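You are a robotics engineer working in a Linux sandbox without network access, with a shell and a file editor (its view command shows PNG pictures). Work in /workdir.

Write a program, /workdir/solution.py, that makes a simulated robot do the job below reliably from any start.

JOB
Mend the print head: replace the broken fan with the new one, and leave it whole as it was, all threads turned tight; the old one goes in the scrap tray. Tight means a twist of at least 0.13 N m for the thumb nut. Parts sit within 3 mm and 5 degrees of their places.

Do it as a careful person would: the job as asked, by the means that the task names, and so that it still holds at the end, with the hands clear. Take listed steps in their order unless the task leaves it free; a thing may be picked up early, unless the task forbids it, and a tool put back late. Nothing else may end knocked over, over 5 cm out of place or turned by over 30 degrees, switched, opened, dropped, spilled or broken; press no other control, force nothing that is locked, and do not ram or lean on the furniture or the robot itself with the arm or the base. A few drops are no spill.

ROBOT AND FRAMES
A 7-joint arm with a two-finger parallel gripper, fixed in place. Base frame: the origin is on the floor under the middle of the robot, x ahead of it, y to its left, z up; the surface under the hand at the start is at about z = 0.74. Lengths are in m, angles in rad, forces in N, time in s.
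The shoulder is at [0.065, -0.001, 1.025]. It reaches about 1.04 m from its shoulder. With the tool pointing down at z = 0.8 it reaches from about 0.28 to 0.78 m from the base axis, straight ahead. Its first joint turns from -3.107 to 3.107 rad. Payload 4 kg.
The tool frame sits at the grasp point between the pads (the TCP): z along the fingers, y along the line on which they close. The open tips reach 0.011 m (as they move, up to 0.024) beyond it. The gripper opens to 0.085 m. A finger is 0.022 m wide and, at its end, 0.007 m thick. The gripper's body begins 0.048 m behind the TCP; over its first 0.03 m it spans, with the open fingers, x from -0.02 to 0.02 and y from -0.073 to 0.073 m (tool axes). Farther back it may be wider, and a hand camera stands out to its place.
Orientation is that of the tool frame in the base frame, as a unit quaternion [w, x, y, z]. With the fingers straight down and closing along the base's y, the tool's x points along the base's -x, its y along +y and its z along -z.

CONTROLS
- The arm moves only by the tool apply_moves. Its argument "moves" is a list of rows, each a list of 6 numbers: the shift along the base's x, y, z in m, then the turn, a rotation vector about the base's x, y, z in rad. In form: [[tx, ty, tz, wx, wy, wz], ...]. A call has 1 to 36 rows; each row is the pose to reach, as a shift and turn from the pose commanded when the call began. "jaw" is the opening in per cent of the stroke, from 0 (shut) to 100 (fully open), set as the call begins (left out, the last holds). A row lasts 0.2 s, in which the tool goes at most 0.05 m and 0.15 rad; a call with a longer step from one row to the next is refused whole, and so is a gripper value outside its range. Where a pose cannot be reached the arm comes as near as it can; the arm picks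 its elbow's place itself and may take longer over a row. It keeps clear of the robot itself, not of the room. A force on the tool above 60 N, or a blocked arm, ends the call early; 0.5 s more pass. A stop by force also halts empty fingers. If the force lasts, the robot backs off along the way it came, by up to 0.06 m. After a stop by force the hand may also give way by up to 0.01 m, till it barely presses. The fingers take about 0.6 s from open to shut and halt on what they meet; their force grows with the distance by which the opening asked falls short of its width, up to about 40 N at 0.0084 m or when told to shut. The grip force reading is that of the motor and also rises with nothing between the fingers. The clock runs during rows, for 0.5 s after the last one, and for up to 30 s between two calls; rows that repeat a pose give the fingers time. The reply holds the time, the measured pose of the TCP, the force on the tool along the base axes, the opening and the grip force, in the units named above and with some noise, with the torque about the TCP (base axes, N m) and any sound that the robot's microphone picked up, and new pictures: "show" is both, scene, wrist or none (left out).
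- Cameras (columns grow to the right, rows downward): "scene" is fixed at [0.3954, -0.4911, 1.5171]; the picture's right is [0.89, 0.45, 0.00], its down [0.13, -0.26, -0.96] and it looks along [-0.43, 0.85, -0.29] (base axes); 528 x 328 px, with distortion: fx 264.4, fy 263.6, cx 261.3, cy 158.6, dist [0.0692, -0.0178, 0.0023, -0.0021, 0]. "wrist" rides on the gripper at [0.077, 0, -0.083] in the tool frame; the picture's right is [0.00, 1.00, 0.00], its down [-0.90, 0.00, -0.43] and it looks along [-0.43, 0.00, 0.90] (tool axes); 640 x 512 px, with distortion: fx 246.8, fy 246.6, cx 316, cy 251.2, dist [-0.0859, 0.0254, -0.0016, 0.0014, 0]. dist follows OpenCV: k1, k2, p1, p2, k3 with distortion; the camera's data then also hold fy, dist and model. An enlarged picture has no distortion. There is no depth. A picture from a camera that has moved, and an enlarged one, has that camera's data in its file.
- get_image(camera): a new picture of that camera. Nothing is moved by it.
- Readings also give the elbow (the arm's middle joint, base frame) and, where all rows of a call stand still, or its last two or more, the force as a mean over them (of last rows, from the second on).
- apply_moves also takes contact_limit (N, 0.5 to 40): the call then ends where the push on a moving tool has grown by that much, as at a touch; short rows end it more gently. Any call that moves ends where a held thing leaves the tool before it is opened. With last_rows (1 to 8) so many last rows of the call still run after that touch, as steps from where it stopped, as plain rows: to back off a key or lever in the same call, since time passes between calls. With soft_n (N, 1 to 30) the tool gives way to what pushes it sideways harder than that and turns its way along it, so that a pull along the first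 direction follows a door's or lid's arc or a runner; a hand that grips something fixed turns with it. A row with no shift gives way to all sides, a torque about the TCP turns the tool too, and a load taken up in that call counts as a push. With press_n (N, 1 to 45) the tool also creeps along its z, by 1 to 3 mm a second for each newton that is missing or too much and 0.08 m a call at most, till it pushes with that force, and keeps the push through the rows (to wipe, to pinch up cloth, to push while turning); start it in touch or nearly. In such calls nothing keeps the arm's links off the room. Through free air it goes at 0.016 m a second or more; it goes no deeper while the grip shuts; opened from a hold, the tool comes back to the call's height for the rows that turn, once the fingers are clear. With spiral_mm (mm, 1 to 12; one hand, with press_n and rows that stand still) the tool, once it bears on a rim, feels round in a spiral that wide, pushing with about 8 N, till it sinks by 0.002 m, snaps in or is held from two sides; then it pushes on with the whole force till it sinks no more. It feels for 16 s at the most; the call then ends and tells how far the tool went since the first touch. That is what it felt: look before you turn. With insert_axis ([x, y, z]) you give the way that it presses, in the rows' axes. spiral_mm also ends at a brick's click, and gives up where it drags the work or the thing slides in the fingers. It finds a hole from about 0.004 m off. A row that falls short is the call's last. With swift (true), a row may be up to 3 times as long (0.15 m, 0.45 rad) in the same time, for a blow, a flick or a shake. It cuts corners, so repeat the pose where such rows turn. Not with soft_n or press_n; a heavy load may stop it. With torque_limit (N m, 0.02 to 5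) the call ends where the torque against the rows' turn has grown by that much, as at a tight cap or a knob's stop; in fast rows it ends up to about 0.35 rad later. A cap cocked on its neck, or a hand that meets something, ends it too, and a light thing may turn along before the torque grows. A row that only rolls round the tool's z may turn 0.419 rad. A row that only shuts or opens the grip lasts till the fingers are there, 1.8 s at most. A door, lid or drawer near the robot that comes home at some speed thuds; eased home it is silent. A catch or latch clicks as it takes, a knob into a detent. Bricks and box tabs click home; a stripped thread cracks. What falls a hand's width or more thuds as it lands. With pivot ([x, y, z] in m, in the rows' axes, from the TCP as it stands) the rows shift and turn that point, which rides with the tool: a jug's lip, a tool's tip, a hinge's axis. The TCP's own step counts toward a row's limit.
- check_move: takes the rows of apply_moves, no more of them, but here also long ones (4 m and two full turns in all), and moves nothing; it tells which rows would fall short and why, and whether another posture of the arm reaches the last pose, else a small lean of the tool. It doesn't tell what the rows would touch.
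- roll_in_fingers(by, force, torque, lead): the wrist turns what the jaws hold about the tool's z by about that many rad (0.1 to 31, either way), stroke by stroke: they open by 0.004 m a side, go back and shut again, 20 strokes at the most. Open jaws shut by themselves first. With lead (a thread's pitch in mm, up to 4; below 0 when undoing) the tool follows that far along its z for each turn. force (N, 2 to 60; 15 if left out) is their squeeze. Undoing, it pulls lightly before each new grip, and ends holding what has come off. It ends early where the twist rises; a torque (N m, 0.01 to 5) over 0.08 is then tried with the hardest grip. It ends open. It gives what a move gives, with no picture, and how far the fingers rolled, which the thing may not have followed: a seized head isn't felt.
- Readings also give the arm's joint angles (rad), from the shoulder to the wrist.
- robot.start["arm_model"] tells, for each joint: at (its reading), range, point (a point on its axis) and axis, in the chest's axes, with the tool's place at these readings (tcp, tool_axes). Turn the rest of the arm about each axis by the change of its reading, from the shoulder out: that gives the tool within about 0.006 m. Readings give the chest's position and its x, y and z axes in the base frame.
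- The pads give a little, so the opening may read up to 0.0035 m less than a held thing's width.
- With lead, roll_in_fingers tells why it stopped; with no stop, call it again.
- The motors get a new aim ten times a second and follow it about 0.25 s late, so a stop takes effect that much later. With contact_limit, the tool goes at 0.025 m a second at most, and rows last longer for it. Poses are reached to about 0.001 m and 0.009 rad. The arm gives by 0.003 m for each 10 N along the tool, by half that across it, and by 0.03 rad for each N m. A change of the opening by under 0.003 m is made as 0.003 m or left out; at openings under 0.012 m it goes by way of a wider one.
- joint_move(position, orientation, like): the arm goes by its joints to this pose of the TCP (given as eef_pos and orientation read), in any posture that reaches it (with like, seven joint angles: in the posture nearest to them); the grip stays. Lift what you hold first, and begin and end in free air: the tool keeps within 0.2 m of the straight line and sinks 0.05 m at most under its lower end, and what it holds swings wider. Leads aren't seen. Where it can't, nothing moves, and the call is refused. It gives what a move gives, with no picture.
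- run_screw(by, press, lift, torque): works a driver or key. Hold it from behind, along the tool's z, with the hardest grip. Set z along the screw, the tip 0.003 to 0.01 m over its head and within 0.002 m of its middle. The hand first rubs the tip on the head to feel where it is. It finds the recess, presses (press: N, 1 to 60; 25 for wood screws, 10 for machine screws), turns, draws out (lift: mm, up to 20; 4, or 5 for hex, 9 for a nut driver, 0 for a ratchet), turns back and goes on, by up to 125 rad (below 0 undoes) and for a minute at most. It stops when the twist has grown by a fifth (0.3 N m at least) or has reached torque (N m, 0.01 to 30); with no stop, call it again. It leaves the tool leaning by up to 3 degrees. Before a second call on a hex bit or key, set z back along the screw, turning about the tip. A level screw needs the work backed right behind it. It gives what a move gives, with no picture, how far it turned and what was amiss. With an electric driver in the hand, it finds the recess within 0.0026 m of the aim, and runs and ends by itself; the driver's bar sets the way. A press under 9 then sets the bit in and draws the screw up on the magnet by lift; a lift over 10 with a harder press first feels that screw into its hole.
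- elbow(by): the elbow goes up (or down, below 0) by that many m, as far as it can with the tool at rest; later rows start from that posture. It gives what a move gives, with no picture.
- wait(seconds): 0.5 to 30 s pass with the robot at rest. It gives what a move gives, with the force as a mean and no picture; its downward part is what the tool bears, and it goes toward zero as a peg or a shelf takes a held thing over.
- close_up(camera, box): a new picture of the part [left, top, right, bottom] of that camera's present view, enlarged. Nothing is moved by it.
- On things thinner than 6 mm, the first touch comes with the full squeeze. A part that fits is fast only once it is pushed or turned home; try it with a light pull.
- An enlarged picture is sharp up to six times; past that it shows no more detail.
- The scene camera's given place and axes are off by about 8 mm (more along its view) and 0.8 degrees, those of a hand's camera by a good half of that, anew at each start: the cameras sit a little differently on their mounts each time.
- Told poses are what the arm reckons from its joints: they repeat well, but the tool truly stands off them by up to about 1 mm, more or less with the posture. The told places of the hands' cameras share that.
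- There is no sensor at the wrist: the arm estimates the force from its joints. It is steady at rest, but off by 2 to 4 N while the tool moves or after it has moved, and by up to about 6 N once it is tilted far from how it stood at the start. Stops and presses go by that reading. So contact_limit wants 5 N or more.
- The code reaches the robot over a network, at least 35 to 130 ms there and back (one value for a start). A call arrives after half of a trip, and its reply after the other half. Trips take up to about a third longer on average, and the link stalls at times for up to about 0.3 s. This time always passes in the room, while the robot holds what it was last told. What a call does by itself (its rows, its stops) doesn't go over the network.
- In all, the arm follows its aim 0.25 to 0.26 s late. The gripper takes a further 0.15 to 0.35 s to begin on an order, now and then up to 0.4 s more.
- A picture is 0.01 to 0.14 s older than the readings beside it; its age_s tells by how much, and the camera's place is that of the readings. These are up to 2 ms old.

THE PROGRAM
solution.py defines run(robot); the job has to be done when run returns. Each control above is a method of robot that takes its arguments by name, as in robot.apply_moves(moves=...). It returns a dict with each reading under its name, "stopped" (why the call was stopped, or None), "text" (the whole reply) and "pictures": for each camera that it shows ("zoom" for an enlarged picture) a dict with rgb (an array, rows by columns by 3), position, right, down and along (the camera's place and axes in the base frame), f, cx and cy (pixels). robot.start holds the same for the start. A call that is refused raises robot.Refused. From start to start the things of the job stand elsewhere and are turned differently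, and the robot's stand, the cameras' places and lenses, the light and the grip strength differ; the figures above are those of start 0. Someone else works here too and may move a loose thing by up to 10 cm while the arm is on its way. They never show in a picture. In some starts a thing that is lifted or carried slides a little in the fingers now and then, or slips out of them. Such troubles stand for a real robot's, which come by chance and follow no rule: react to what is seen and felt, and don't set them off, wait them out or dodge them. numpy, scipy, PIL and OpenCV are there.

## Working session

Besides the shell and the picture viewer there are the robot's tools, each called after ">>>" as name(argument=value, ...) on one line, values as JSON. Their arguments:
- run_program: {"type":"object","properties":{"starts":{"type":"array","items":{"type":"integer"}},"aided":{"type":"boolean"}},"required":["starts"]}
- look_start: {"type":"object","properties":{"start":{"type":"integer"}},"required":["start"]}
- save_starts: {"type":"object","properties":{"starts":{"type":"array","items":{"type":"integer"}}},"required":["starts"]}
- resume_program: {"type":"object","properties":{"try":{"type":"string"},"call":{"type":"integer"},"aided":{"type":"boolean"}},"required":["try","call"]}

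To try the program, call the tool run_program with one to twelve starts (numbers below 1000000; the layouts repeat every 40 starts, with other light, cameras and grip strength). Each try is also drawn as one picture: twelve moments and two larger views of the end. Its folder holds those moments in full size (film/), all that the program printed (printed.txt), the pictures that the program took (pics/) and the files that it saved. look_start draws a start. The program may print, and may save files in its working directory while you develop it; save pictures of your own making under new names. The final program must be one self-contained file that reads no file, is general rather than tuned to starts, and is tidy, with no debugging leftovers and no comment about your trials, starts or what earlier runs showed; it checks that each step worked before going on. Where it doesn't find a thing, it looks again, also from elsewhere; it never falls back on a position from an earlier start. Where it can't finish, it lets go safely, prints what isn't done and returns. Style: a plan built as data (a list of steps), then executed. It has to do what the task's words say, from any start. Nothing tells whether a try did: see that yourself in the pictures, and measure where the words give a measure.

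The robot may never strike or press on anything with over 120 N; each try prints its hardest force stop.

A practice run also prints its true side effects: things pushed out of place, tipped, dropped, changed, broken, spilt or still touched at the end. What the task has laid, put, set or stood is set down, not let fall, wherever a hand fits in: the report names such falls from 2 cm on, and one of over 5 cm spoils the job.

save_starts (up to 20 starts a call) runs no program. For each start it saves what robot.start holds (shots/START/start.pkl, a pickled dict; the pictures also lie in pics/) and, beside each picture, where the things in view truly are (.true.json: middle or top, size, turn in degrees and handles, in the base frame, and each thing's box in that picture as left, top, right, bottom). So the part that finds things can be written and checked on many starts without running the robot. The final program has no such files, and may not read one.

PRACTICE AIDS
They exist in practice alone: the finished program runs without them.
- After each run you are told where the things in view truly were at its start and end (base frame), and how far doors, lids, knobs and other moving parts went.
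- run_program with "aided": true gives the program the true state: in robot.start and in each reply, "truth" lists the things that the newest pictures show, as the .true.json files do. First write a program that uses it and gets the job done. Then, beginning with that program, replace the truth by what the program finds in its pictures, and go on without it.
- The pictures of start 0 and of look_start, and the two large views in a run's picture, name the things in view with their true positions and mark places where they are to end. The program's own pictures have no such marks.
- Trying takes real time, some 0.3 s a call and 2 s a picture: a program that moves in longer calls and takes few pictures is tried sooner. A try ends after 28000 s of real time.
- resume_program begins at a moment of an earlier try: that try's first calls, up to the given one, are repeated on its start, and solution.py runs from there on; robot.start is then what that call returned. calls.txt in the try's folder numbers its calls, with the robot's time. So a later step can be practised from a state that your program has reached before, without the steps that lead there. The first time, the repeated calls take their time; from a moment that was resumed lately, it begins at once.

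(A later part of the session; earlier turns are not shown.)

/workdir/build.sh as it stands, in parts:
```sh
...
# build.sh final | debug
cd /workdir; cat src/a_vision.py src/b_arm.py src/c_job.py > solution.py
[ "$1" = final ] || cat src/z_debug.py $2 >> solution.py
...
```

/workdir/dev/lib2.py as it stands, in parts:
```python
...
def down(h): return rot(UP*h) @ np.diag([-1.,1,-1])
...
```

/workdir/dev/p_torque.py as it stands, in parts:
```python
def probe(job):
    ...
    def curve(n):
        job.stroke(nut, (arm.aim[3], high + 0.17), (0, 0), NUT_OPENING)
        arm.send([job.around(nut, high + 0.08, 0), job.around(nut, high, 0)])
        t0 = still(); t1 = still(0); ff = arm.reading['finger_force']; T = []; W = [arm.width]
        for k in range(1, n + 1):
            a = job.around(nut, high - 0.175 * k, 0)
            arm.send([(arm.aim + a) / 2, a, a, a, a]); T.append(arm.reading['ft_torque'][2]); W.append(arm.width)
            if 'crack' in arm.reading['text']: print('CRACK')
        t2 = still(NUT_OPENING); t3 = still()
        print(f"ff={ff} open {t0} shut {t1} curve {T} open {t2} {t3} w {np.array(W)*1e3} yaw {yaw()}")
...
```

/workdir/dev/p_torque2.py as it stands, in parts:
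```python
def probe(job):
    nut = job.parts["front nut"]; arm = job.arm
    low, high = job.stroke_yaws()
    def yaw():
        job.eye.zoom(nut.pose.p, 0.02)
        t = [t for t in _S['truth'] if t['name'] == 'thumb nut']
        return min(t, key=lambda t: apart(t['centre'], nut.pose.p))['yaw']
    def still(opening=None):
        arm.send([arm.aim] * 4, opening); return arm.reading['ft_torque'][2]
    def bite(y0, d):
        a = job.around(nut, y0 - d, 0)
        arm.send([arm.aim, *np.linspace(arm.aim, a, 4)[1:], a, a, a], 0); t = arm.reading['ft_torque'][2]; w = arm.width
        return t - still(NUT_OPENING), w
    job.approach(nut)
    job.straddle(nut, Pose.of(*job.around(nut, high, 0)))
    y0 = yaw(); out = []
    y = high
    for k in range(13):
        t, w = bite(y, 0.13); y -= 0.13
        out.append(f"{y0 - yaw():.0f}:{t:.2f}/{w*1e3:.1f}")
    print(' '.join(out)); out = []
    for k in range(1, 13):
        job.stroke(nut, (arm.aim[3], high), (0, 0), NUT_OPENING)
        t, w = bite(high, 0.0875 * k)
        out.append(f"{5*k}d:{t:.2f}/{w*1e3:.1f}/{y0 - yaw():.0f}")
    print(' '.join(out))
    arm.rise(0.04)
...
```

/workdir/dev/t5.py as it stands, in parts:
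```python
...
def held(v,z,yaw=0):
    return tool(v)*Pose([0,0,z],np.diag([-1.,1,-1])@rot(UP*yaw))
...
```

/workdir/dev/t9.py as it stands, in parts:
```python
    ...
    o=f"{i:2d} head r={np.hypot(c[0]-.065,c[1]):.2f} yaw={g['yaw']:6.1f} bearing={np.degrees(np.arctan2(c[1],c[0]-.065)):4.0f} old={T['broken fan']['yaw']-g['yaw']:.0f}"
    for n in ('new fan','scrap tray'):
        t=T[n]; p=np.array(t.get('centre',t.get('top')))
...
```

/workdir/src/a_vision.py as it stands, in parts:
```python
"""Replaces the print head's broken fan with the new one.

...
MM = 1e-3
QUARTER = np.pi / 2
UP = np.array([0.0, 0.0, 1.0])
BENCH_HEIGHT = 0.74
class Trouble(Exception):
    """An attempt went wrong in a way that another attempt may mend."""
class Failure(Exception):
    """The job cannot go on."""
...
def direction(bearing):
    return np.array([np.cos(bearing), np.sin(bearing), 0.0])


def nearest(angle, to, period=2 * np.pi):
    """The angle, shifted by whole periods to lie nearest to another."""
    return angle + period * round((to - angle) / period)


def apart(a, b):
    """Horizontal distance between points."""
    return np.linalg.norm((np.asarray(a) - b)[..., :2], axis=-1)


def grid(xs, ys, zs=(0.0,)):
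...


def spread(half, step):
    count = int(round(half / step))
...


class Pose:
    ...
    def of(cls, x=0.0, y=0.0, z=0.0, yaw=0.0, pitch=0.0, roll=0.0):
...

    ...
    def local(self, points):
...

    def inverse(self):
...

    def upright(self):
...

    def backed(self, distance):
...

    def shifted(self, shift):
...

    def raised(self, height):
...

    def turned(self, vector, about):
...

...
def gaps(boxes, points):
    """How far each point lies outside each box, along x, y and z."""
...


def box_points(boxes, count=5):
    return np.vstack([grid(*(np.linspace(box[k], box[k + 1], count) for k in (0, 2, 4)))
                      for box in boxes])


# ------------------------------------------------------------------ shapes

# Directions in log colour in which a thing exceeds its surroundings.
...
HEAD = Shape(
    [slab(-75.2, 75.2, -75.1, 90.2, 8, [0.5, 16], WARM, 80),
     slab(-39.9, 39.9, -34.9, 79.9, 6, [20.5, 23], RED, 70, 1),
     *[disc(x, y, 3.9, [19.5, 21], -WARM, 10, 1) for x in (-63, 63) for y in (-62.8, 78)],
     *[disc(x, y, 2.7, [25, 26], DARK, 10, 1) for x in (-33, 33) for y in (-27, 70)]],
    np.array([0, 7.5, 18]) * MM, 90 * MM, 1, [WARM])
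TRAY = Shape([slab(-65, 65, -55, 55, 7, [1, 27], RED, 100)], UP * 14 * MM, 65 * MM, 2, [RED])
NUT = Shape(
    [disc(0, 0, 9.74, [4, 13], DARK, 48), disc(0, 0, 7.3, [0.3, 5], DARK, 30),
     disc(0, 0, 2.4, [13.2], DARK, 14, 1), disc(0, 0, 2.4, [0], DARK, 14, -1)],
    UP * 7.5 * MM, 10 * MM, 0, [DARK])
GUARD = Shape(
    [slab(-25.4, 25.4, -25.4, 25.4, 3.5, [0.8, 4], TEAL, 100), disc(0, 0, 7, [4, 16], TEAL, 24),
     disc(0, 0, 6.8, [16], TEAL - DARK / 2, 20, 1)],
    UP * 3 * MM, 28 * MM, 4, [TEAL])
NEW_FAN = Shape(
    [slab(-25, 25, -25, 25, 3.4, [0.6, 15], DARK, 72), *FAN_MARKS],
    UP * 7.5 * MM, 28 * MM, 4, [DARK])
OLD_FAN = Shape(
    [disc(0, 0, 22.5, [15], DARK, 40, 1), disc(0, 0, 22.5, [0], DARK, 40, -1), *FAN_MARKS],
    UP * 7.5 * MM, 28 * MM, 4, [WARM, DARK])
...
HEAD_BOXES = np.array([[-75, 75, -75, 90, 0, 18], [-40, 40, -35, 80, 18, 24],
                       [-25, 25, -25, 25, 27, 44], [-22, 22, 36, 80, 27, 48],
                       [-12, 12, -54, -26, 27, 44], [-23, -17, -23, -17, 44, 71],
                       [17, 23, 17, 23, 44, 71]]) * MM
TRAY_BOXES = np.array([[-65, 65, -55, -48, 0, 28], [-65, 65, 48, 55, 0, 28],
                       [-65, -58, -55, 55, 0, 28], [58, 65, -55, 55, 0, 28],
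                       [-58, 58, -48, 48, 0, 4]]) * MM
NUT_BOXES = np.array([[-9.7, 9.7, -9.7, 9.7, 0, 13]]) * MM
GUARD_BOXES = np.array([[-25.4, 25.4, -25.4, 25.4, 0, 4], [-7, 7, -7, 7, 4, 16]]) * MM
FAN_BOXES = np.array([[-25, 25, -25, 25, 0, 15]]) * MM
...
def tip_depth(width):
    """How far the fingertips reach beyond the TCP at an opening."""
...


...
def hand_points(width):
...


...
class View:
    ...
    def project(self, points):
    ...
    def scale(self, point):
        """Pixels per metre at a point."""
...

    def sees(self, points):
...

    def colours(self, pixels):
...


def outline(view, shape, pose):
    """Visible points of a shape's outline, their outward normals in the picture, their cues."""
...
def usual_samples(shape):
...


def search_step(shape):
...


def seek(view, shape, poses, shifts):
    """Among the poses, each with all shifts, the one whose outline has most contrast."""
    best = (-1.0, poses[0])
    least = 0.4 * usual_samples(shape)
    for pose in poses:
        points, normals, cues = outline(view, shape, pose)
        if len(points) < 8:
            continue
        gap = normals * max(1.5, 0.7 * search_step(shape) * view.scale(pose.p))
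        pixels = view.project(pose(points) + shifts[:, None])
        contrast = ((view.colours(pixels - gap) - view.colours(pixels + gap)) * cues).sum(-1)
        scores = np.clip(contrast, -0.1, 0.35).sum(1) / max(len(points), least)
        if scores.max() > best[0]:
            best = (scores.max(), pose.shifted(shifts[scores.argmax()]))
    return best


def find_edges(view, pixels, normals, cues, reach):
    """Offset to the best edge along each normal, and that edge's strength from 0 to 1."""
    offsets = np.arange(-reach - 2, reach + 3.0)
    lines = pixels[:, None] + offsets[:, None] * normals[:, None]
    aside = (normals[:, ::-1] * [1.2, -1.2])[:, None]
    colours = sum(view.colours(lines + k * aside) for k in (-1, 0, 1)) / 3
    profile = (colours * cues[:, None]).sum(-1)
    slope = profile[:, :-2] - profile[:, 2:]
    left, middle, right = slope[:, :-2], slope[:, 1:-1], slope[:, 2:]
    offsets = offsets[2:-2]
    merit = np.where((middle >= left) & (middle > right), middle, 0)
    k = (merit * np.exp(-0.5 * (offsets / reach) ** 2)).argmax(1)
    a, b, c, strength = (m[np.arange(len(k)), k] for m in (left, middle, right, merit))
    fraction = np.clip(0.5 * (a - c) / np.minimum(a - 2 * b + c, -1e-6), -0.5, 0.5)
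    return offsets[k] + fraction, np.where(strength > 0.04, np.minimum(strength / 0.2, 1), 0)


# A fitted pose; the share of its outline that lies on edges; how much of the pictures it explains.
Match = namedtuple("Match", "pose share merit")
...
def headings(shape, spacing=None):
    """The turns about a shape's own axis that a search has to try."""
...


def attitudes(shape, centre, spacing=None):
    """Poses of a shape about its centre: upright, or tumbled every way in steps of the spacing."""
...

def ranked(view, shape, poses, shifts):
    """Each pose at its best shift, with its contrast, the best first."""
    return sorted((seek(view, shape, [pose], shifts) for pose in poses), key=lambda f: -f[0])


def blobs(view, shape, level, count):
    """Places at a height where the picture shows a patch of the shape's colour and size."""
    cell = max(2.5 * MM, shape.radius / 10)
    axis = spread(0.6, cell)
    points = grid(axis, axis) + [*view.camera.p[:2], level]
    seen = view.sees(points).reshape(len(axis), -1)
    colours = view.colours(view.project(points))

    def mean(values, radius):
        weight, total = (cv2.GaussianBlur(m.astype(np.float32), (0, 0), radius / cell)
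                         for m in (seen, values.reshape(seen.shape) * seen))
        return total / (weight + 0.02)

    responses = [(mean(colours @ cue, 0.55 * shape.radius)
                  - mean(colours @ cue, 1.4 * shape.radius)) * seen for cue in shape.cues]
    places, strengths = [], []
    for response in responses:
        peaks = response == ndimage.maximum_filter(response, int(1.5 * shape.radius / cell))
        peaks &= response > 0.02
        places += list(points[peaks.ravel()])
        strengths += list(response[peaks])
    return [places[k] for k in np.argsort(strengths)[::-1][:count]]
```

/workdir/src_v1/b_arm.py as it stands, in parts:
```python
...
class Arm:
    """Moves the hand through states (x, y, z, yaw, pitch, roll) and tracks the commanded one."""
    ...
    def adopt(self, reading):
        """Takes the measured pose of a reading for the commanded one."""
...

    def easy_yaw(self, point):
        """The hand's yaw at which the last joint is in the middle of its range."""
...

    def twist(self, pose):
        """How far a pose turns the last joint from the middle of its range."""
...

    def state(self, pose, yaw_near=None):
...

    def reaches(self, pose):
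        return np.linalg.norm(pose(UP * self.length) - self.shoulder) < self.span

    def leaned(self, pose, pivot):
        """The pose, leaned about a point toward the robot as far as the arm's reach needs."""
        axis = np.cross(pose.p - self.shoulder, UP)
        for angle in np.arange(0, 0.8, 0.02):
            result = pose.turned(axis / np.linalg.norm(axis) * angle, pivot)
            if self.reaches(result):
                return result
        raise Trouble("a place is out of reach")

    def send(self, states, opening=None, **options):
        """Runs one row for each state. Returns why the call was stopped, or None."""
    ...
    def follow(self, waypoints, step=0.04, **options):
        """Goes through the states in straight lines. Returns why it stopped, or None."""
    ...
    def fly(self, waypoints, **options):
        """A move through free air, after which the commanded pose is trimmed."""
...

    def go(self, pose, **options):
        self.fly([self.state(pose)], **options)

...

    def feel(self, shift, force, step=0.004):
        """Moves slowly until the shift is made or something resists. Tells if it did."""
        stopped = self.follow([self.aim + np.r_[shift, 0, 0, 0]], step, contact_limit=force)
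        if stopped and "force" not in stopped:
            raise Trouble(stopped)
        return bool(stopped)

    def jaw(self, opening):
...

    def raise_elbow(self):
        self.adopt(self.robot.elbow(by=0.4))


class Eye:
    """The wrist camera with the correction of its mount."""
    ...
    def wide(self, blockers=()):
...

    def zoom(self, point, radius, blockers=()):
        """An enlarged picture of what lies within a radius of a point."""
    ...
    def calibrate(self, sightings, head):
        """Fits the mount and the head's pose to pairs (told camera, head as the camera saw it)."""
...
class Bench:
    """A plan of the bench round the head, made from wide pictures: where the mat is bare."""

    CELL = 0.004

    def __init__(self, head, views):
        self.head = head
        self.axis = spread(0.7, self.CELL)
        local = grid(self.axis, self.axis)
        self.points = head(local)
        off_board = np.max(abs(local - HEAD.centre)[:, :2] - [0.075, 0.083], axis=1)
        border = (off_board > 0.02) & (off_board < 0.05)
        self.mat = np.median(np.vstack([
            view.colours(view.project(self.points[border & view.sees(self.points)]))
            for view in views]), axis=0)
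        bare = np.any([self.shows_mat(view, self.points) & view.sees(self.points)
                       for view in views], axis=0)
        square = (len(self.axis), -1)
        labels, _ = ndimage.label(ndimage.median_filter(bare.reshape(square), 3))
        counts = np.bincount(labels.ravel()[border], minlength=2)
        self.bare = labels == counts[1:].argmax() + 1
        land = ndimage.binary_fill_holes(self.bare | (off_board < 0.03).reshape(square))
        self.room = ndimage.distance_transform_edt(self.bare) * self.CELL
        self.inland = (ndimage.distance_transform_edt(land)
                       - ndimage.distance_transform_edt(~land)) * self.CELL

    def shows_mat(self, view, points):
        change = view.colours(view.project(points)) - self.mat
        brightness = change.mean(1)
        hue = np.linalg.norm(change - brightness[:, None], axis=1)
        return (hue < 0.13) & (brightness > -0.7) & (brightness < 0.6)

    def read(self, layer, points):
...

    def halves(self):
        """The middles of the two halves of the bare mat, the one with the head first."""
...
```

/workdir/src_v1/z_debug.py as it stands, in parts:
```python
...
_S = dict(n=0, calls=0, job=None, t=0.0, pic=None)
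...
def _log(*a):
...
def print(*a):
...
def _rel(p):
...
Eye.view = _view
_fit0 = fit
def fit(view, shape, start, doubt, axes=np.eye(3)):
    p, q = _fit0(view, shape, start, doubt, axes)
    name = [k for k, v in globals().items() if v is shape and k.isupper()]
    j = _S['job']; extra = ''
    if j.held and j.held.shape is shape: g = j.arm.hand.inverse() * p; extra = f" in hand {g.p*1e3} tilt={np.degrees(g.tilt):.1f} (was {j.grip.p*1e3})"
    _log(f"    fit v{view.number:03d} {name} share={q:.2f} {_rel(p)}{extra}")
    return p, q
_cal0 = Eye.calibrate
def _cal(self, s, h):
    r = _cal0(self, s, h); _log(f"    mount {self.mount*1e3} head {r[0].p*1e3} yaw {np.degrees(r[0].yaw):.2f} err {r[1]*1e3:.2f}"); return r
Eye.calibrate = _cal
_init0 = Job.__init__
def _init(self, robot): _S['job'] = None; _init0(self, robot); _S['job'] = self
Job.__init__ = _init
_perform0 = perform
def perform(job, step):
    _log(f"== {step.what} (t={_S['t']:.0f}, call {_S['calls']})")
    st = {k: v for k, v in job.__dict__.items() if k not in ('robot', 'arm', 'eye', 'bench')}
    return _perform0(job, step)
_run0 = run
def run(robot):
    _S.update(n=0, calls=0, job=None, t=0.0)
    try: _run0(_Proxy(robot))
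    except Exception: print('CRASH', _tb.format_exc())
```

```bash
cd /workdir && python3 - <<'E'
import re
p='src/a_vision.py'; s=open(p).read()
a=s.index('def seek('); b=s.index('def find_edges(')
s=s[:a]+'''def contrast(view, shape, pose, shifts):
    """How well a shape's outline stands out in a picture, for each shift of a pose."""
    points, normals, cues = outline(view, shape, pose)
    if len(points) < 8:
        return np.zeros(len(shifts))
    gap = normals * max(1.5, 0.7 * search_step(shape) * view.scale(pose.p))
    pixels = view.project(pose(points) + shifts[:, None])
    steps = ((view.colours(pixels - gap) - view.colours(pixels + gap)) * cues).sum(-1)
    return np.clip(steps, -0.1, 0.35).sum(1) / max(len(points), 0.4 * usual_samples(shape))


def ranked(views, shape, poses, shifts):
    """Each pose at its best shift, with its contrast, the best first."""
    found = []
    for pose in poses:
        scores = np.mean([contrast(view, shape, pose, shifts) for view in views], axis=0)
        found.append((scores.max(), pose.shifted(shifts[scores.argmax()])))
    return sorted(found, key=lambda entry: -entry[0])


def seek(view, shape, poses, shifts):
    return ranked([view], shape, poses, shifts)[0][1]


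'''+s[b:]
a=s.index('def ranked(view, shape'); b=s.index('def blobs(')
s=s[:a]+s[b:]
s=s.replace('''def box_points(boxes, count=5):
    return np.vstack([grid(*(np.linspace(box[k], box[k + 1], count) for k in (0, 2, 4)))
                      for box in boxes])''','''def box_points(boxes, count=5):
    return np.vstack([grid(*(np.linspace(box[k], box[k + 1], count) for k in (0, 2, 4)))
                      for box in boxes])


def flat_grid(half, step):
    return grid(spread(half, step), spread(half, step))''')
s=s.replace('''    axis = spread(0.6, cell)
    points = grid(axis, axis) + [*view.camera.p[:2], level]
    seen = view.sees(points).reshape(len(axis), -1)''','''    points = flat_grid(0.6, cell) + [*view.camera.p[:2], level]
    seen = view.sees(points).reshape(len(spread(0.6, cell)), -1)''')
s=s.replace('''NUT_BOXES = ''','''STACK_BOXES = np.array([[-30, 30, -30, 30, 27, 76]]) * MM
NUT_BOXES = ''')
open(p,'w').write(s)

p='src/b_arm.py'; s=open(p).read()
s=s.replace('''        return np.linalg.norm(pose(UP * self.length) - self.shoulder) < self.span
''','''        stretch = np.linalg.norm(pose(UP * self.length) - self.shoulder)
        return 0.28 < stretch < self.span and self.twist(pose) < 2.4
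''')
s=s.replace('''            if self.reaches(result):
                return result
''','''            if np.linalg.norm(result(UP * self.length) - self.shoulder) < self.span:
                return result
''')
a=s.index('    def go(self'); b=s.index('    def feel(')
s=s[:a]+'''    def shift(self, vector):
        self.fly([self.aim + np.r_[vector, 0, 0, 0]], step=0.015)

    def settle(self, pose):
        """Goes to a nearby pose as exactly as the joints allow."""
        for _ in range(4):
            self.fly([self.state(pose, self.aim[3])], step=0.02)
            if apart(self.hand.p, pose.p) < 0.4 * MM and abs(self.hand.p[2] - pose.p[2]) < 0.8 * MM:
                break

'''+s[b:]
s=s.replace('''    def raise_elbow(self):''','''    def tug(self):
        """Pulls a little at what the fingers grip. Tells if it stayed where it was."""
        start, height = self.aim, self.hand.p[2]
        stopped = self.send([start + [0, 0, 2.5 * MM, 0, 0, 0]] * 2)
        risen = self.hand.p[2] - height
        if stopped or self.send([start]):
            raise Trouble(self.reading["stopped"])
        return risen < 1.3 * MM

    def feel_for_hole(self):
        self.adopt(self.robot.apply_moves(moves=[[0] * 6] * 3, press_n=6, spiral_mm=3))

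    def raise_elbow(self):''')
a=s.index('        self.room = ndimage'); b=s.index('    def shows_mat')
s=s[:a]+'''        toward_robot = head.local(shoulder)[:2] / apart(shoulder, head.p)
        airy = np.any([ndimage.shift(land, k * toward_robot, order=0) for k in range(0, 100, 4)], 0)
        self.room, self.inland, self.headway = (self.depth(m) for m in (self.bare, land, airy))

    def depth(self, region):
        """How far each cell lies inside a region; negative outside it."""
        return (ndimage.distance_transform_edt(region)
                - ndimage.distance_transform_edt(~region)) * self.CELL

'''+s[b:]
s=s.replace('''    """A plan of the bench round the head, made from wide pictures: where the mat is bare."""
''','''    """A plan of the bench round the head, made from wide pictures.

    Its layers tell how far a place is from anything but bare mat (room), from the mat's
    rim (inland), and from what may stand beside or behind the mat (headway).
    """
''')
s=s.replace("def __init__(self, head, views):","def __init__(self, head, views, shoulder):")
open(p,'w').write(s)
E
cat > src/c_job.py <<'E'


# --------------------------------------------------------------- the parts

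STUD_TOP = 70.7 * MM
THREAD_START = 68 * MM
STROKE_LEAD = 0.2 * MM
JAW_SLACK = 8 * MM
HOVER = 48 * MM
PITCHES = np.arange(-5, 12) / 10
SURE = 0.6

# Doubts of a fit: shifts along and turns about x, y and z.
STANDING = np.array([5 * MM, 5 * MM, 5 * MM, 0.01, 0.01, 0.03])
LYING = np.array([5 * MM, 5 * MM, 0.3 * MM, 0.003, 0.003, 0.1])
LOOSE = np.array([4 * MM, 4 * MM, 4 * MM, 0.1, 0.1, 0.1])
SEATED = np.array([0.5 * MM, 0.5 * MM, 3 * MM, 0.03, 0.03, 0.03])
THREADED = np.array([0.1 * MM, 0.1 * MM, 3 * MM, 0.01, 0.01, 0.01])
HELD = np.array([2 * MM, 1 * MM, 3 * MM, 0.01, 0.05, 0.02])

# A way to grip a part: the frame between the pads, with y along their closing; the width there;
# how far the fingertips go past; the level in the part that they stay over, if any; and whether
# the part can be put on the studs when it is gripped so.
Hold = namedtuple("Hold", "frame width bite flange proper")
Grasp = namedtuple("Grasp", "hand hold")


def holds(height, width, bite, turns, flange=None, roll=0.0, proper=True):
    return [Hold(Pose.of(0, 0, height * MM, turn, 0, roll), width * MM, bite * MM,
                 flange and flange * MM, proper) for turn in turns]


SIDES = QUARTER * np.arange(4)
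NUT_HOLDS = [*holds(8.5, 19.4, 6.5, np.arange(24) * np.pi / 12),
             *holds(6.5, 13, 6.5, [0], roll=QUARTER, proper=False),
             *holds(6.5, 13, 6.5, [0], roll=-QUARTER, proper=False)]
GUARD_HOLDS = [*holds(10.3, 14.5, 5, SIDES + QUARTER / 2, flange=5.3),
               *holds(2, 50.8, 6, SIDES, proper=False)]
FAN_HOLDS = holds(7.5, 50, 5.5, SIDES)


class Part:
    """A loose thing: how it is gripped, where it belongs, and where it was last seen.

    turn is the hand's yaw to the head while it takes the part off or puts it on.
    """

    def __init__(self, name, shape, boxes, ways=(), turn=0.0, seat=(0, 0, 0)):
        self.name, self.shape, self.boxes, self.holds, self.turn = name, shape, boxes, ways, turn
        self.seat = Pose.of(*np.array(seat) * MM)
        self.corners = np.vstack([piece.corners for piece in shape.pieces])
        self.pose = None
        self.missing, self.tumbled = True, False

    def place(self, pose):
        self.pose, self.missing = pose, False
        self.tumbled = pose.tilt > 0.15

    def lose(self, pose):
        self.pose, self.missing, self.tumbled = pose, True, True

    def bottom(self, pose):
        return pose(self.corners)[:, 2].min()


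class Scene:
    """What is known of the bench, the head and the loose parts."""

    def __init__(self):
        self.head = self.bench = None
        self.held = self.hold = self.grip = None
        self.parts = {part.name: part for part in (
            Part("front nut", NUT, NUT_BOXES, NUT_HOLDS, QUARTER, (-20, -20, 63)),
            Part("rear nut", NUT, NUT_BOXES, NUT_HOLDS, QUARTER, (20, 20, 63)),
            Part("guard", GUARD, GUARD_BOXES, GUARD_HOLDS, QUARTER / 2, (0, 0, 59)),
            Part("broken fan", OLD_FAN, FAN_BOXES, FAN_HOLDS, QUARTER, (0, 0, 44)),
            Part("new fan", NEW_FAN, FAN_BOXES, FAN_HOLDS, QUARTER, (0, 0, 44)),
            Part("scrap tray", TRAY, TRAY_BOXES))}
        self.tray = self.parts["scrap tray"]

    def seat(self, part):
        return self.head * part.seat

    def lift(self, part):
        """How high a part stands over its seat."""
        return part.pose.p[2] - self.seat(part).p[2]

    def on_studs(self, part):
        return (part is not self.held and not part.missing and not part.tumbled
                and apart(part.pose.p, self.seat(part).p) < 3 * MM)

    def in_tray(self, part):
        if part is self.held or part.missing or self.tray.missing:
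            return False
        corners = self.tray.pose.local(part.pose(part.corners))
        return (abs(corners) < np.array([62, 52, 30]) * MM).all()

    def others(self, part):
        return [other for other in self.parts.values()
                if other not in (part, self.held) and not other.missing]

    def solids(self, part=None):
        """Everything on the bench but a part, as poses with boxes."""
        return [(self.head, HEAD_BOXES)] + [(other.pose, other.boxes) for other in self.others(part)]

    def headroom(self, points):
        """How far points have to rise to pass safely over everything."""
        skyline = np.full(len(points), self.head.p[2] + 33 * MM)
        for pose, boxes in self.solids():
            for corners in pose(box_points(boxes, 2)).reshape(-1, 8, 3):
                middle = corners.mean(0)
                aside = apart(points, middle) - apart(corners, middle).max() - 10 * MM
                skyline = np.maximum(skyline, corners[:, 2].max() + 10 * MM - aside.clip(0))
        return max(0.0, (skyline - points[:, 2]).max())

    def clearance(self, points, part, floor):
        """How near points come to anything but a part that rises over a floor."""
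        distances = [self.bench.read(self.bench.headway, points) + 0.4 * (points[:, 2] - floor)]
        for pose, boxes in self.solids(part):
            tall = pose(box_points(boxes, 2))[:, 2].reshape(-1, 8).max(1) > floor + 2 * MM
            distances += list(np.linalg.norm(gaps(boxes[tall], pose.local(points)), axis=2))
        return np.min(distances)

    def landing(self, part, eye, point):
        """The first place on the line of sight to a point at which a part could rest."""
        line = np.linspace(point, eye, 300)
        feet = line - UP * part.shape.centre[2]
        solid = np.any([~gaps(boxes, pose.local(feet)).any(2).all(0)
                        for pose, boxes in self.solids(part)], axis=0)
        return line[np.flatnonzero(solid).max(initial=0)]

    def could_lie(self, part, point):
        """Whether a point is on the bench and not taken by the part's twin."""
        ring = point + 1.8 * part.shape.radius * np.array(
            [direction(k * np.pi / 8) for k in range(16)])
        on_bench = (self.bench.read(self.bench.inland, point) > 0
                    or self.bench.read(self.bench.bare, ring).mean() > 0.4)
        return on_bench and all(
            np.linalg.norm(point - other.pose(other.shape.centre)) > 0.8 * part.shape.radius
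            for other in self.others(part) if other.boxes is part.boxes)

    def free_spot(self, part, elbow_room, shoulder, reach):
        """The bare place within reach that is nearest to the head and has room round a part."""
        bench = self.bench
        points, room = bench.points[bench.bare.ravel()], bench.room[bench.bare]
        for other in self.others(part):
            room = np.minimum(room, apart(points, other.pose.p) - 1.2 * other.shape.radius)
        lack = (part.shape.radius + elbow_room - room).clip(0)
        exposure = (0.09 - bench.inland[bench.bare]).clip(0)
        stretch = (apart(points, shoulder) - reach).clip(0)
        return points[np.argmin(apart(points, self.head.p) + 20 * (lack + stretch) + 3 * exposure)]


class Lookout(Scene):
    """Moves the hand over the bench and finds the things on it."""

    def __init__(self, robot):
        super().__init__()
        self.robot = robot
        self.arm = Arm(robot)
        self.eye = Eye(robot, self.arm)
        self.jaw_offsets = [0.0]

    def work_yaw(self, turn, period=np.pi):
        """The easiest yaw of the hand that stands at that turn to the head."""
        return nearest(self.head.yaw + turn, self.arm.easy_yaw(self.head.p), period)

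    def bulk(self, opening=None):
        """Points of the hand, and of what it holds, in the hand's frame."""
        points = [hand_points(self.arm.width), hand_points(opening or self.arm.width)]
        return np.vstack(points + ([self.grip(box_points(self.held.boxes))] if self.held else []))

    def travel(self, goal, opening=None):
        """Goes to a pose by a way that clears the head and whatever lies on the bench."""
        start, end = self.arm.aim, self.arm.state(goal)
        count = max(apart(start[:3], end[:3]) / 0.024, abs(end - start)[3:].max() / 0.25)
        way = np.linspace(start, end, 2 + int(count))
        if self.head:
            bulk = self.bulk(opening)
            way[:, 2] += [self.headroom(Pose.of(*state)(bulk)) for state in way]
        self.arm.fly([*way, end], step=0.035 if self.held else 0.045, opening=opening)
        self.check_hold()

    def look_at(self, point, height, yaw=None, ahead=0.04, pitch=0.0):
        """Goes to where the camera has a point in plain view."""
        yaw = self.arm.easy_yaw(point) if yaw is None else yaw
        pose = self.arm.leaned(Pose.of(*point, yaw, pitch) * Pose.of(ahead, 0, height), point)
        opening = None if self.held else 0.085
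        if self.head:
            pose = pose.raised(self.headroom(pose(self.bulk(opening))))
        self.travel(pose, opening)

    def load(self):
        """The held part as something that blocks the camera's sight."""
        if not self.held:
            return []
        return [(self.arm.hand * self.grip, self.held.boxes + np.tile([-5 * MM, 5 * MM], 3))]

    def check_hold(self):
        if self.held and self.arm.width < self.hold.width / 3:
            raise Trouble(f"the {self.held.name} slipped out of the fingers")

    # ---- the head and the bench

    def sight_head(self, guess, slack):
        """The head's pose in an enlarged picture, or None, and that picture."""
        blockers = [(guess, HEAD_BOXES[2:]), (guess, STACK_BOXES)]
        view = self.eye.zoom(guess(HEAD.centre), HEAD.radius, blockers)
        turns = [guess.turned(UP * angle, guess.p) for angle in spread(3 * slack, 0.03)]
        start = seek(view, HEAD, turns, flat_grid(slack, search_step(HEAD) / 2))
        match = fit([view], HEAD, start, STANDING)
        return (match.pose if match.share > SURE else None), view

    def find_head(self):
        hand = self.arm.hand
        self.arm.shift(UP * max(BENCH_HEIGHT + 0.36 - hand.p[2], 0))
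        self.arm.raise_elbow()
        foot = np.r_[self.arm.shoulder[:2], BENCH_HEIGHT]
        for turn in (0, 0.7, -0.7, 1.4, -1.4):
            self.look_at(foot - 0.52 * direction(self.arm.easy_yaw(hand.p) + turn), 0.4)
            view = self.eye.wide()
            places = blobs(view, HEAD, BENCH_HEIGHT + HEAD.centre[2], 6)
            for guess in candidates(view, HEAD, places)[:2]:
                self.head, _ = self.sight_head(guess, 0.012)
                if self.head:
                    self.look_at(self.head.p, 0.36)
                    self.bench = Bench(self.head, [view, self.eye.wide()], self.arm.shoulder)
                    return
        raise Failure("the print head is not to be found")

    def measure_head(self):
        """Looks at the head from all round, which tells its pose and the camera's mount."""
        sightings = []
        for turn, height, ahead, pitch in ((0, 0.18, 0.03, 0), (1.5, 0.13, 0.03, 0),
                                           (0.8, 0.12, 0.05, 0), (0, 0.13, 0.02, 0.3),
                                           (-0.8, 0.12, 0.05, 0), (-1.5, 0.14, 0.04, -0.2)):
            for part in self.parts.values():
                if part.holds and part.name != "new fan":
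                    part.place(self.seat(part))
            self.look_at(self.head.p, height, self.work_yaw(0, QUARTER) + turn, ahead, pitch)
            pose, view = self.sight_head(self.head, 0.014 if len(sightings) < 2 else 0.007)
            if pose:
                sightings.append((view.told, view.camera.inverse() * pose))
                self.head, error = self.eye.calibrate(sightings, pose)
        if len(sightings) < 5 or error > 1.2 * MM:
            raise Trouble("the views of the head do not agree")

    def map_bench(self, wanted=()):
        views = []
        for middle in self.bench.halves():
            self.look_at(middle, 0.3)
            views.append(self.eye.wide(self.load()))
            for part in wanted:
                if part.missing:
                    self.spot_upright(part, views[-1])
        self.bench = Bench(self.head, views, self.arm.shoulder)

    def survey(self, *names):
        wanted = [self.parts[name] for name in names]
        self.map_bench(wanted)
        for part in wanted:
            self.find(part)

    # ---- parts whose place is roughly known

    def measure(self, part, guess, slack):
        """A part's pose near a guess from an enlarged picture, or None if it isn't there."""
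        shape = part.shape
        centre = guess(shape.centre)
        blockers = self.load() + (self.solids(part) if part.tumbled else [])
        view = self.eye.zoom(centre, 1.3 * shape.radius + slack + 8 * MM, blockers)
        angles = headings(shape) - headings(shape)[len(headings(shape)) // 2]
        turns = [guess.turned(UP * angle, centre) for angle in angles]
        match = fit([view], shape, seek(view, shape, turns, flat_grid(slack, search_step(shape) / 2)),
                    LYING)
        return match.pose if match.share > SURE else None

    def measure_on_studs(self, part):
        """The pose of a part that is on the studs, at whatever height, or None if it isn't."""
        shape = part.shape
        guess = Pose.of(*self.seat(part).p[:2], part.pose.p[2], part.pose.yaw)
        view = self.eye.zoom(guess(shape.centre), 1.3 * shape.radius + 12 * MM)
        start = seek(view, shape, [guess], grid([0], [0], spread(6 * MM, MM)))
        match = fit([view], shape, start, SEATED if shape.symmetry else THREADED)
        return match.pose.upright() if match.share > SURE and match.pose.tilt < 0.1 else None

    def confirm(self, part, slack=9 * MM):
        """Measures a part afresh from where the hand is. Tells if it is still there."""
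        seated = self.on_studs(part)
        pose = self.measure_on_studs(part) if seated else self.measure(part, part.pose, slack)
        if pose:
            part.place(pose)
        elif seated:
            part.lose(part.pose)
        else:
            part.missing = True
        return not part.missing

    def measure_grip(self):
        """Measures how the held part sits in the fingers. Tells if it could be made out."""
        shape, hand = self.held.shape, self.arm.hand
        guess, tips = hand * self.grip, hand([0, 0, -0.018])
        view = self.eye.zoom(guess(shape.centre) - UP * 3 * MM, 1.3 * shape.radius + 12 * MM)
        swings = spread(0.3, 0.06) if shape.symmetry else [0.0]
        spins = spread(0.12, 0.12) if shape is GUARD else [0.0]
        poses = [guess.turned(guess.R[:, 2] * spin, guess.p).turned(hand.R[:, 1] * swing, tips)
                 for swing in swings for spin in spins]
        shifts = grid(spread(6 * MM, 1.5 * MM), [0], np.arange(-12, 4, 1.5) * MM) @ hand.R.T
        match = fit([view], shape, seek(view, shape, poses, shifts), HELD, hand.R)
        if match.share > SURE:
            self.grip = hand.inverse() * match.pose
            self.jaw_offsets.append(self.grip(shape.centre)[1])
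        return match.share > SURE

    # ---- parts whose place is not known

    def places(self, part, view):
        """Places of a wide picture at which a part may be."""
        level = self.head.p[2] + part.shape.centre[2]
        places = blobs(view, part.shape, level, 40)
        if part.tumbled:
            places = [self.landing(part, view.camera.p, place) for place in places]
        return [place for place in places if self.could_lie(part, place)]

    def spot_upright(self, part, view):
        for guess in candidates(view, part.shape, self.places(part, view)[:10])[:3]:
            pose = self.measure(part, guess, 6 * MM)
            if pose:
                part.place(pose)
                return

    def spot_tumbled(self, part, view):
        shape, glimpses = part.shape, []
        for place in self.places(part, view)[:5]:
            close = self.eye.zoom(place, 1.5 * shape.radius + 15 * MM, self.solids(part))
            glimpses.append((close, glimpse(close, shape, place)))
        for close, matches in sorted(glimpses, key=lambda entry: -entry[1][0].merit)[:2]:
            if part.missing and matches[0].share > 0.5:
                self.examine(part, close, [match.pose for match in matches])

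    def examine(self, part, view, poses):
        """Tells from further views in which of the poses, and how high, a part lies."""
        shape, views = part.shape, [view]
        centre = poses[0](shape.centre)
        for turn in (-1.3, 1.3):
            self.look_at(centre, 0.08, self.arm.easy_yaw(centre) + turn, ahead=0)
            views.append(self.eye.zoom(centre, 1.5 * shape.radius + 15 * MM, self.solids(part)))
        match = best_match(views, shape, poses)
        if match.share > SURE:
            part.place(settled(match.pose, shape, self.head.p[2]))

    def lookouts(self, part):
        """Where to look for a part (point, height, turn), starting at its last place."""
        if part.pose is not None:
            for height, turn in ((0.22, 0), (0.17, 1.2)):
                yield np.r_[part.pose.p[:2], self.head.p[2]], height, turn
        for turn in (0, -1.2, 1.2):
            for middle in self.bench.halves():
                yield middle, 0.26, turn
            yield self.head.p, 0.17, turn

    def find(self, part):
        """Searches the bench for a part if it is missing."""
        for point, height, turn in self.lookouts(part):
            if not part.missing:
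                return
            self.look_at(point, height, self.arm.easy_yaw(point) + turn)
            view = self.eye.wide(self.load())
            if part.tumbled:
                self.spot_tumbled(part, view)
            else:
                self.spot_upright(part, view)
                part.tumbled = part.missing and part is not self.tray
        if part.missing:
            raise Failure(f"the {part.name} is not to be found")


class Handler(Lookout):
    """Picks parts up, however they lie, and sets them down."""

    def __init__(self, robot):
        super().__init__(robot)
        self.shunned = []

    def gripping(self, pose, hold, pitch=0.0):
        """The hand's pose for a hold on a part, with the fingers closing level or nearly so."""
        frame = pose * hold.frame
        roll = np.arcsin(np.clip(frame.R[2, 1], -1, 1))
        offset = Pose.of(0, -np.median(self.jaw_offsets), tip_depth(hold.width) - hold.bite)
        return Pose.of(*frame.p, frame.yaw, 0, roll) * Pose.of(pitch=pitch) * offset

    def drawbacks(self, part, hand, points, floor):
        """What speaks against a pose of the open hand at a part, apart from the pitch."""
        room = self.clearance(hand(points), part, floor)
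        detour = abs(nearest(hand.yaw - self.work_yaw(part.turn), 0))
        failures = sum(apart(hand.p, old.p) < 0.015 and np.trace(hand.R.T @ old.R) > 2.8
                       for old in self.shunned)
        return (np.interp(room, [0, 1.5 * MM, 4 * MM, 15 * MM], [9, 1.2, 0.3, 0])
                + 0.03 * detour + 1.5 * failures)

    def grasps(self, part):
        """The feasible grasps of a lying part, each with the cost of setting the part upright."""
        pose, floor = part.pose, part.bottom(part.pose)
        for hold in part.holds:
            square = self.gripping(pose, hold)
            if abs(square.R[2, 1]) > 0.45:
                continue
            ahead, aside, up = pose.R[:, 2] @ square.R
            lean = np.arctan2(ahead, up)
            points = hand_points(hold.width + JAW_SLACK)
            for pitch in (*PITCHES, np.clip(lean, PITCHES[0], PITCHES[-1])):
                hand = start = self.gripping(pose, hold, pitch)
                if hold.flange:
                    sunk = hold.flange - pose.local(hand(points))[:, 2].min()
                    hand = hand.shifted(pose.R[:, 2] * max(sunk, 0))
                hand = hand.raised(max(floor + 2 * MM - hand(points)[:, 2].min(), 0))
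                shallow = np.linalg.norm(hand.p - start.p)
                left = np.arccos((np.cos(lean - pitch + PITCHES) * np.hypot(ahead, up)).max())
                regrip = not hold.proper or abs(lean - pitch) + abs(aside) > 0.1
                cost = 0.5 * regrip + 2 * left + 0.2 * abs(pitch) + abs(square.R[2, 1])
                for extra in (0, 3 * MM, 6 * MM):
                    if shallow + extra < hold.bite + 3 * MM and self.arm.reaches(hand):
                        yield cost + 40 * (shallow + 2 * extra), Grasp(hand.raised(extra), hold)

    def best_grasp(self, part):
        if self.on_studs(part):
            yaw = self.work_yaw(part.turn)
            hold = part.holds[0]
            pose = Pose.of(*part.pose.p, yaw - hold.frame.yaw)
            if part.shape.symmetry:
                pose = Pose.of(*pose.p, nearest(part.pose.yaw, pose.yaw, QUARTER))
            return Grasp(self.gripping(pose, hold), hold)
        best, least = None, 9.0
        for cost, grasp in sorted(self.grasps(part), key=lambda entry: entry[0]):
            if cost < least:
                points = hand_points(grasp.hold.width + JAW_SLACK)
                cost += self.drawbacks(part, grasp.hand, points, part.bottom(part.pose))
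            if cost < least:
                best, least = grasp, cost
        if best is None:
            raise Failure(f"the fingers cannot get at the {part.name}")
        return best

    def approach(self, part):
        """Brings the open hand over a part and measures it from there. Returns the grasp."""
        for _ in range(5):
            self.find(part)
            planned = self.best_grasp(part)
            self.travel(planned.hand.backed(HOVER), planned.hold.width + JAW_SLACK)
            if self.confirm(part):
                grasp = self.best_grasp(part)
                if (apart(grasp.hand.p, planned.hand.p) < 6 * MM
                        and np.trace(grasp.hand.R.T @ planned.hand.R) > 2.85
                        and grasp.hold.width == planned.hold.width):
                    return grasp
        raise Trouble(f"the {part.name} is not where it was seen")

    def straddle(self, part, hand):
        """Lowers the open fingers round a part."""
        self.arm.settle(hand.backed(0.02))
        touched = self.arm.feel(-hand.R[:, 2] * 0.02, 8, step=0.005)
        if touched and hand.local(self.arm.hand.p)[2] > 2.5 * MM:
            self.shunned.append(hand)
            raise Trouble(f"the fingers met something on the way to the {part.name}")

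    def pick_up(self, part):
        hand, hold = self.approach(part)
        if part.shape is NUT and self.on_studs(part):
            self.unscrew(part)
            return
        height = 0.01 + (STUD_TOP - self.head.local(part.pose.p)[2] if self.on_studs(part) else 0)
        self.straddle(part, hand)
        self.arm.jaw(0)
        self.held, self.hold, self.grip = part, hold, self.arm.hand.inverse() * part.pose
        if abs(self.arm.width - hold.width) > 3 * MM or self.arm.feel(UP * max(height, 0.01), 20):
            self.shunned.append(hand)
            self.let_go(part.pose)
            part.lose(part.pose)
            raise Trouble(f"the {part.name} did not come up in the fingers")
        self.check_hold()

    def well_held(self):
        """Whether the held part is gripped the way it has to be for the studs."""
        return self.hold.proper and self.grip.tilt < 0.12

    def take(self, part):
        """Gets a part squarely into the hand, setting it down and gripping it anew as needed."""
        for _ in range(5):
            if self.held is not part:
                self.pick_up(part)
            if self.well_held():
                return
            self.park()
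        raise Trouble(f"the {part.name} does not come upright")

    def let_go(self, pose):
        """Opens the fingers and draws them off the held part, which is at the pose."""
        part, self.held = self.held, None
        if pose.tilt < (0.5 if part.shape.symmetry else 0.2):
            part.place(Pose.of(*pose(part.shape.centre)[:2], part.bottom(pose), pose.yaw))
        else:
            part.lose(pose)
        self.arm.jaw(max(self.arm.width, self.hold.width) + JAW_SLACK)
        self.arm.shift(self.arm.hand.R[:, 2] * HOVER)

    def putting(self, point):
        """The hand's pose that brings the held part down on a point as upright as can be."""
        part, best, least = self.held, None, np.inf
        points = hand_points(self.hold.width + JAW_SLACK)
        level = np.clip(-np.arctan2(self.grip.R[0, 2], self.grip.R[2, 2]), PITCHES[0], PITCHES[-1])
        for pitch in (level, *PITCHES):
            for turn in spread(2.1, 0.3):
                hand = Pose.of(yaw=self.work_yaw(part.turn) + turn, pitch=pitch)
                pose = hand * self.grip
                lowest = min(part.bottom(pose), hand(points)[:, 2].min() - MM)
                hand = hand.shifted(point - [*pose(part.shape.centre)[:2], lowest])
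                cost = 2 * pose.tilt + 0.1 * abs(pitch)
                if cost < least and self.arm.reaches(hand):
                    cost += self.drawbacks(part, hand, points, point[2])
                    if cost < least:
                        best, least = hand, cost
        if best is None:
            raise Failure(f"the place for the {part.name} is out of reach")
        return best

    def lower(self, hand, height):
        """Lowers the hand from a height over a pose until it bears. Returns how high it stayed."""
        if not self.arm.feel(-UP * (height + 4 * MM), 6, step=0.003):
            self.arm.feel(-UP * 5 * MM, 6, step=0.002)
        self.check_hold()
        return self.arm.hand.p[2] - hand.p[2]

    def set_down(self, point):
        self.measure_grip()
        hand = self.putting(point)
        self.travel(hand.raised(0.02))
        stayed = self.lower(hand, 0.02)
        if stayed > 0.013:
            self.shunned.append(hand)
            raise Trouble(f"something is in the way of the {self.held.name}")
        self.let_go(hand * self.grip)

    def park(self):
        """Sets the held part down on a bare place of the mat."""
        part = self.held
        for _ in range(3):
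            point = self.free_spot(part, 0.032 if self.well_held() else 0.06,
                                   self.arm.shoulder, self.arm.span - 0.03)
            self.travel(self.putting(point).raised(0.055))
            view = self.eye.wide(self.load())
            patch = flat_grid(part.shape.radius + 0.01, 3 * MM)
            patch = point + patch[apart(patch, 0) < patch.max()]
            if (view.sees(patch) & ~self.bench.shows_mat(view, patch)).mean() < 0.06:
                break
            self.map_bench()
        self.set_down(point)
        if not part.missing:
            self.confirm(part)

    def over_studs(self, part, height, yaw):
        """Lowers the held part toward a height on the studs until it bears on something.

        Returns how high over that it stayed.
        """
        seat = self.seat(part)
        drop = STUD_TOP + 6 * MM - height
        pose = Pose.of(*seat.p[:2], self.head.p[2] + height, yaw + self.grip.yaw)
        if part.shape.symmetry:
            pose = Pose.of(*pose.p, nearest(seat.yaw, pose.yaw, QUARTER))
        self.travel((pose * self.grip.inverse()).raised(drop + 8 * MM))
        if not self.measure_grip() or not self.well_held():
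            self.park()
            raise Trouble(f"the {part.name} has shifted in the fingers")
        hand = pose * self.grip.inverse()
        self.arm.settle(hand.raised(drop))
        return hand, self.lower(hand, drop)

    # ---- the threads

    def around(self, nut, yaw, lift):
        """The hand's state with the fingers round a nut that is so far up its stud."""
        pose = Pose.of(*self.seat(nut).raised(lift).p, yaw)
        return self.arm.state(self.gripping(pose, nut.holds[0]))

    def stroke_yaws(self):
        """The ends of the quarter turn in which the fingers clear the guard's knob."""
        middle = self.work_yaw(QUARTER / 2)
        return middle - QUARTER / 2, middle + QUARTER / 2

    def stroke(self, nut, yaw, lifts, shut, pull=0.0):
        """Shuts or opens the jaws, then turns the hand about a stud to a yaw."""
        yaws = np.linspace(self.arm.aim[3], yaw, 5)
        states = [self.around(nut, *row) for row in zip(yaws, np.linspace(*lifts, 5))]
        if np.linalg.norm((self.arm.aim - states[0])[:3]) < 0.3 * MM:
            del states[0]
        if pull:
            states.append(states[-1] + [0, 0, pull, 0, 0, 0])
        stopped = self.arm.send([self.arm.aim, *states], 0 if shut else NUT_OPENING)
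        if stopped:
            raise Trouble(stopped)

    def engage(self, nut, yaw):
        """Puts the open fingers round a nut that was just measured on its stud."""
        lift = max(self.lift(nut), 0.0)
        hand = Pose.of(*self.around(nut, yaw, lift))
        self.travel(hand.raised(0.03), NUT_OPENING)
        self.straddle(nut, hand)
        return lift

    def unscrew(self, nut):
        """Turns a nut off its stud, with a light pull after each stroke, and lifts it."""
        low, high = self.stroke_yaws()
        lift = self.engage(nut, low)
        for _ in range(45):
            height = self.arm.hand.p[2]
            lifts = lift, max(lift, min(lift + STROKE_LEAD, 5.4 * MM))
            self.stroke(nut, high, lifts, shut=True, pull=2 * MM)
            lift = lifts[1]
            if self.arm.hand.p[2] - height > 1.3 * MM:
                self.held, self.hold = nut, nut.holds[0]
                self.grip = self.gripping(Pose.of(), self.hold).inverse()
                if not self.arm.feel(UP * 0.012, 12):
                    self.check_hold()
                    return
                self.held = None
            self.stroke(nut, low, (lift, lift), shut=False)
        raise Trouble(f"the {nut.name} does not come off")

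    def start_thread(self, nut):
        """Sets the held nut on its stud so that the thread holds it."""
        self.over_studs(nut, THREAD_START, self.stroke_yaws()[1])
        for _ in range(2):
            if self.arm.tug():
                self.let_go(self.seat(nut).raised(THREAD_START - nut.seat.p[2]))
                return
            self.arm.feel_for_hole()
            self.check_hold()
        self.arm.feel(UP * 0.012, 12)
        raise Trouble(f"the {nut.name} does not catch the thread")

    def run_down(self, nut):
        """Turns a nut down its stud until it is about to meet the guard."""
        low, high = self.stroke_yaws()
        lift = self.engage(nut, high)
        for _ in range(round(min(lift, 5 * MM) / STROKE_LEAD) - 2):
            self.stroke(nut, low, (lift, lift - STROKE_LEAD), shut=True)
            lift -= STROKE_LEAD
            self.stroke(nut, high, (lift, lift), shut=False)
        self.arm.shift(UP * HOVER)
        nut.place(self.seat(nut).raised(lift))

    def wrench(self, nut):
        """One slow tightening stroke. Returns how often the pads rode over the nut's ridges.

        They do so, and force the jaws apart, only at a twist well over the one asked for.
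        """
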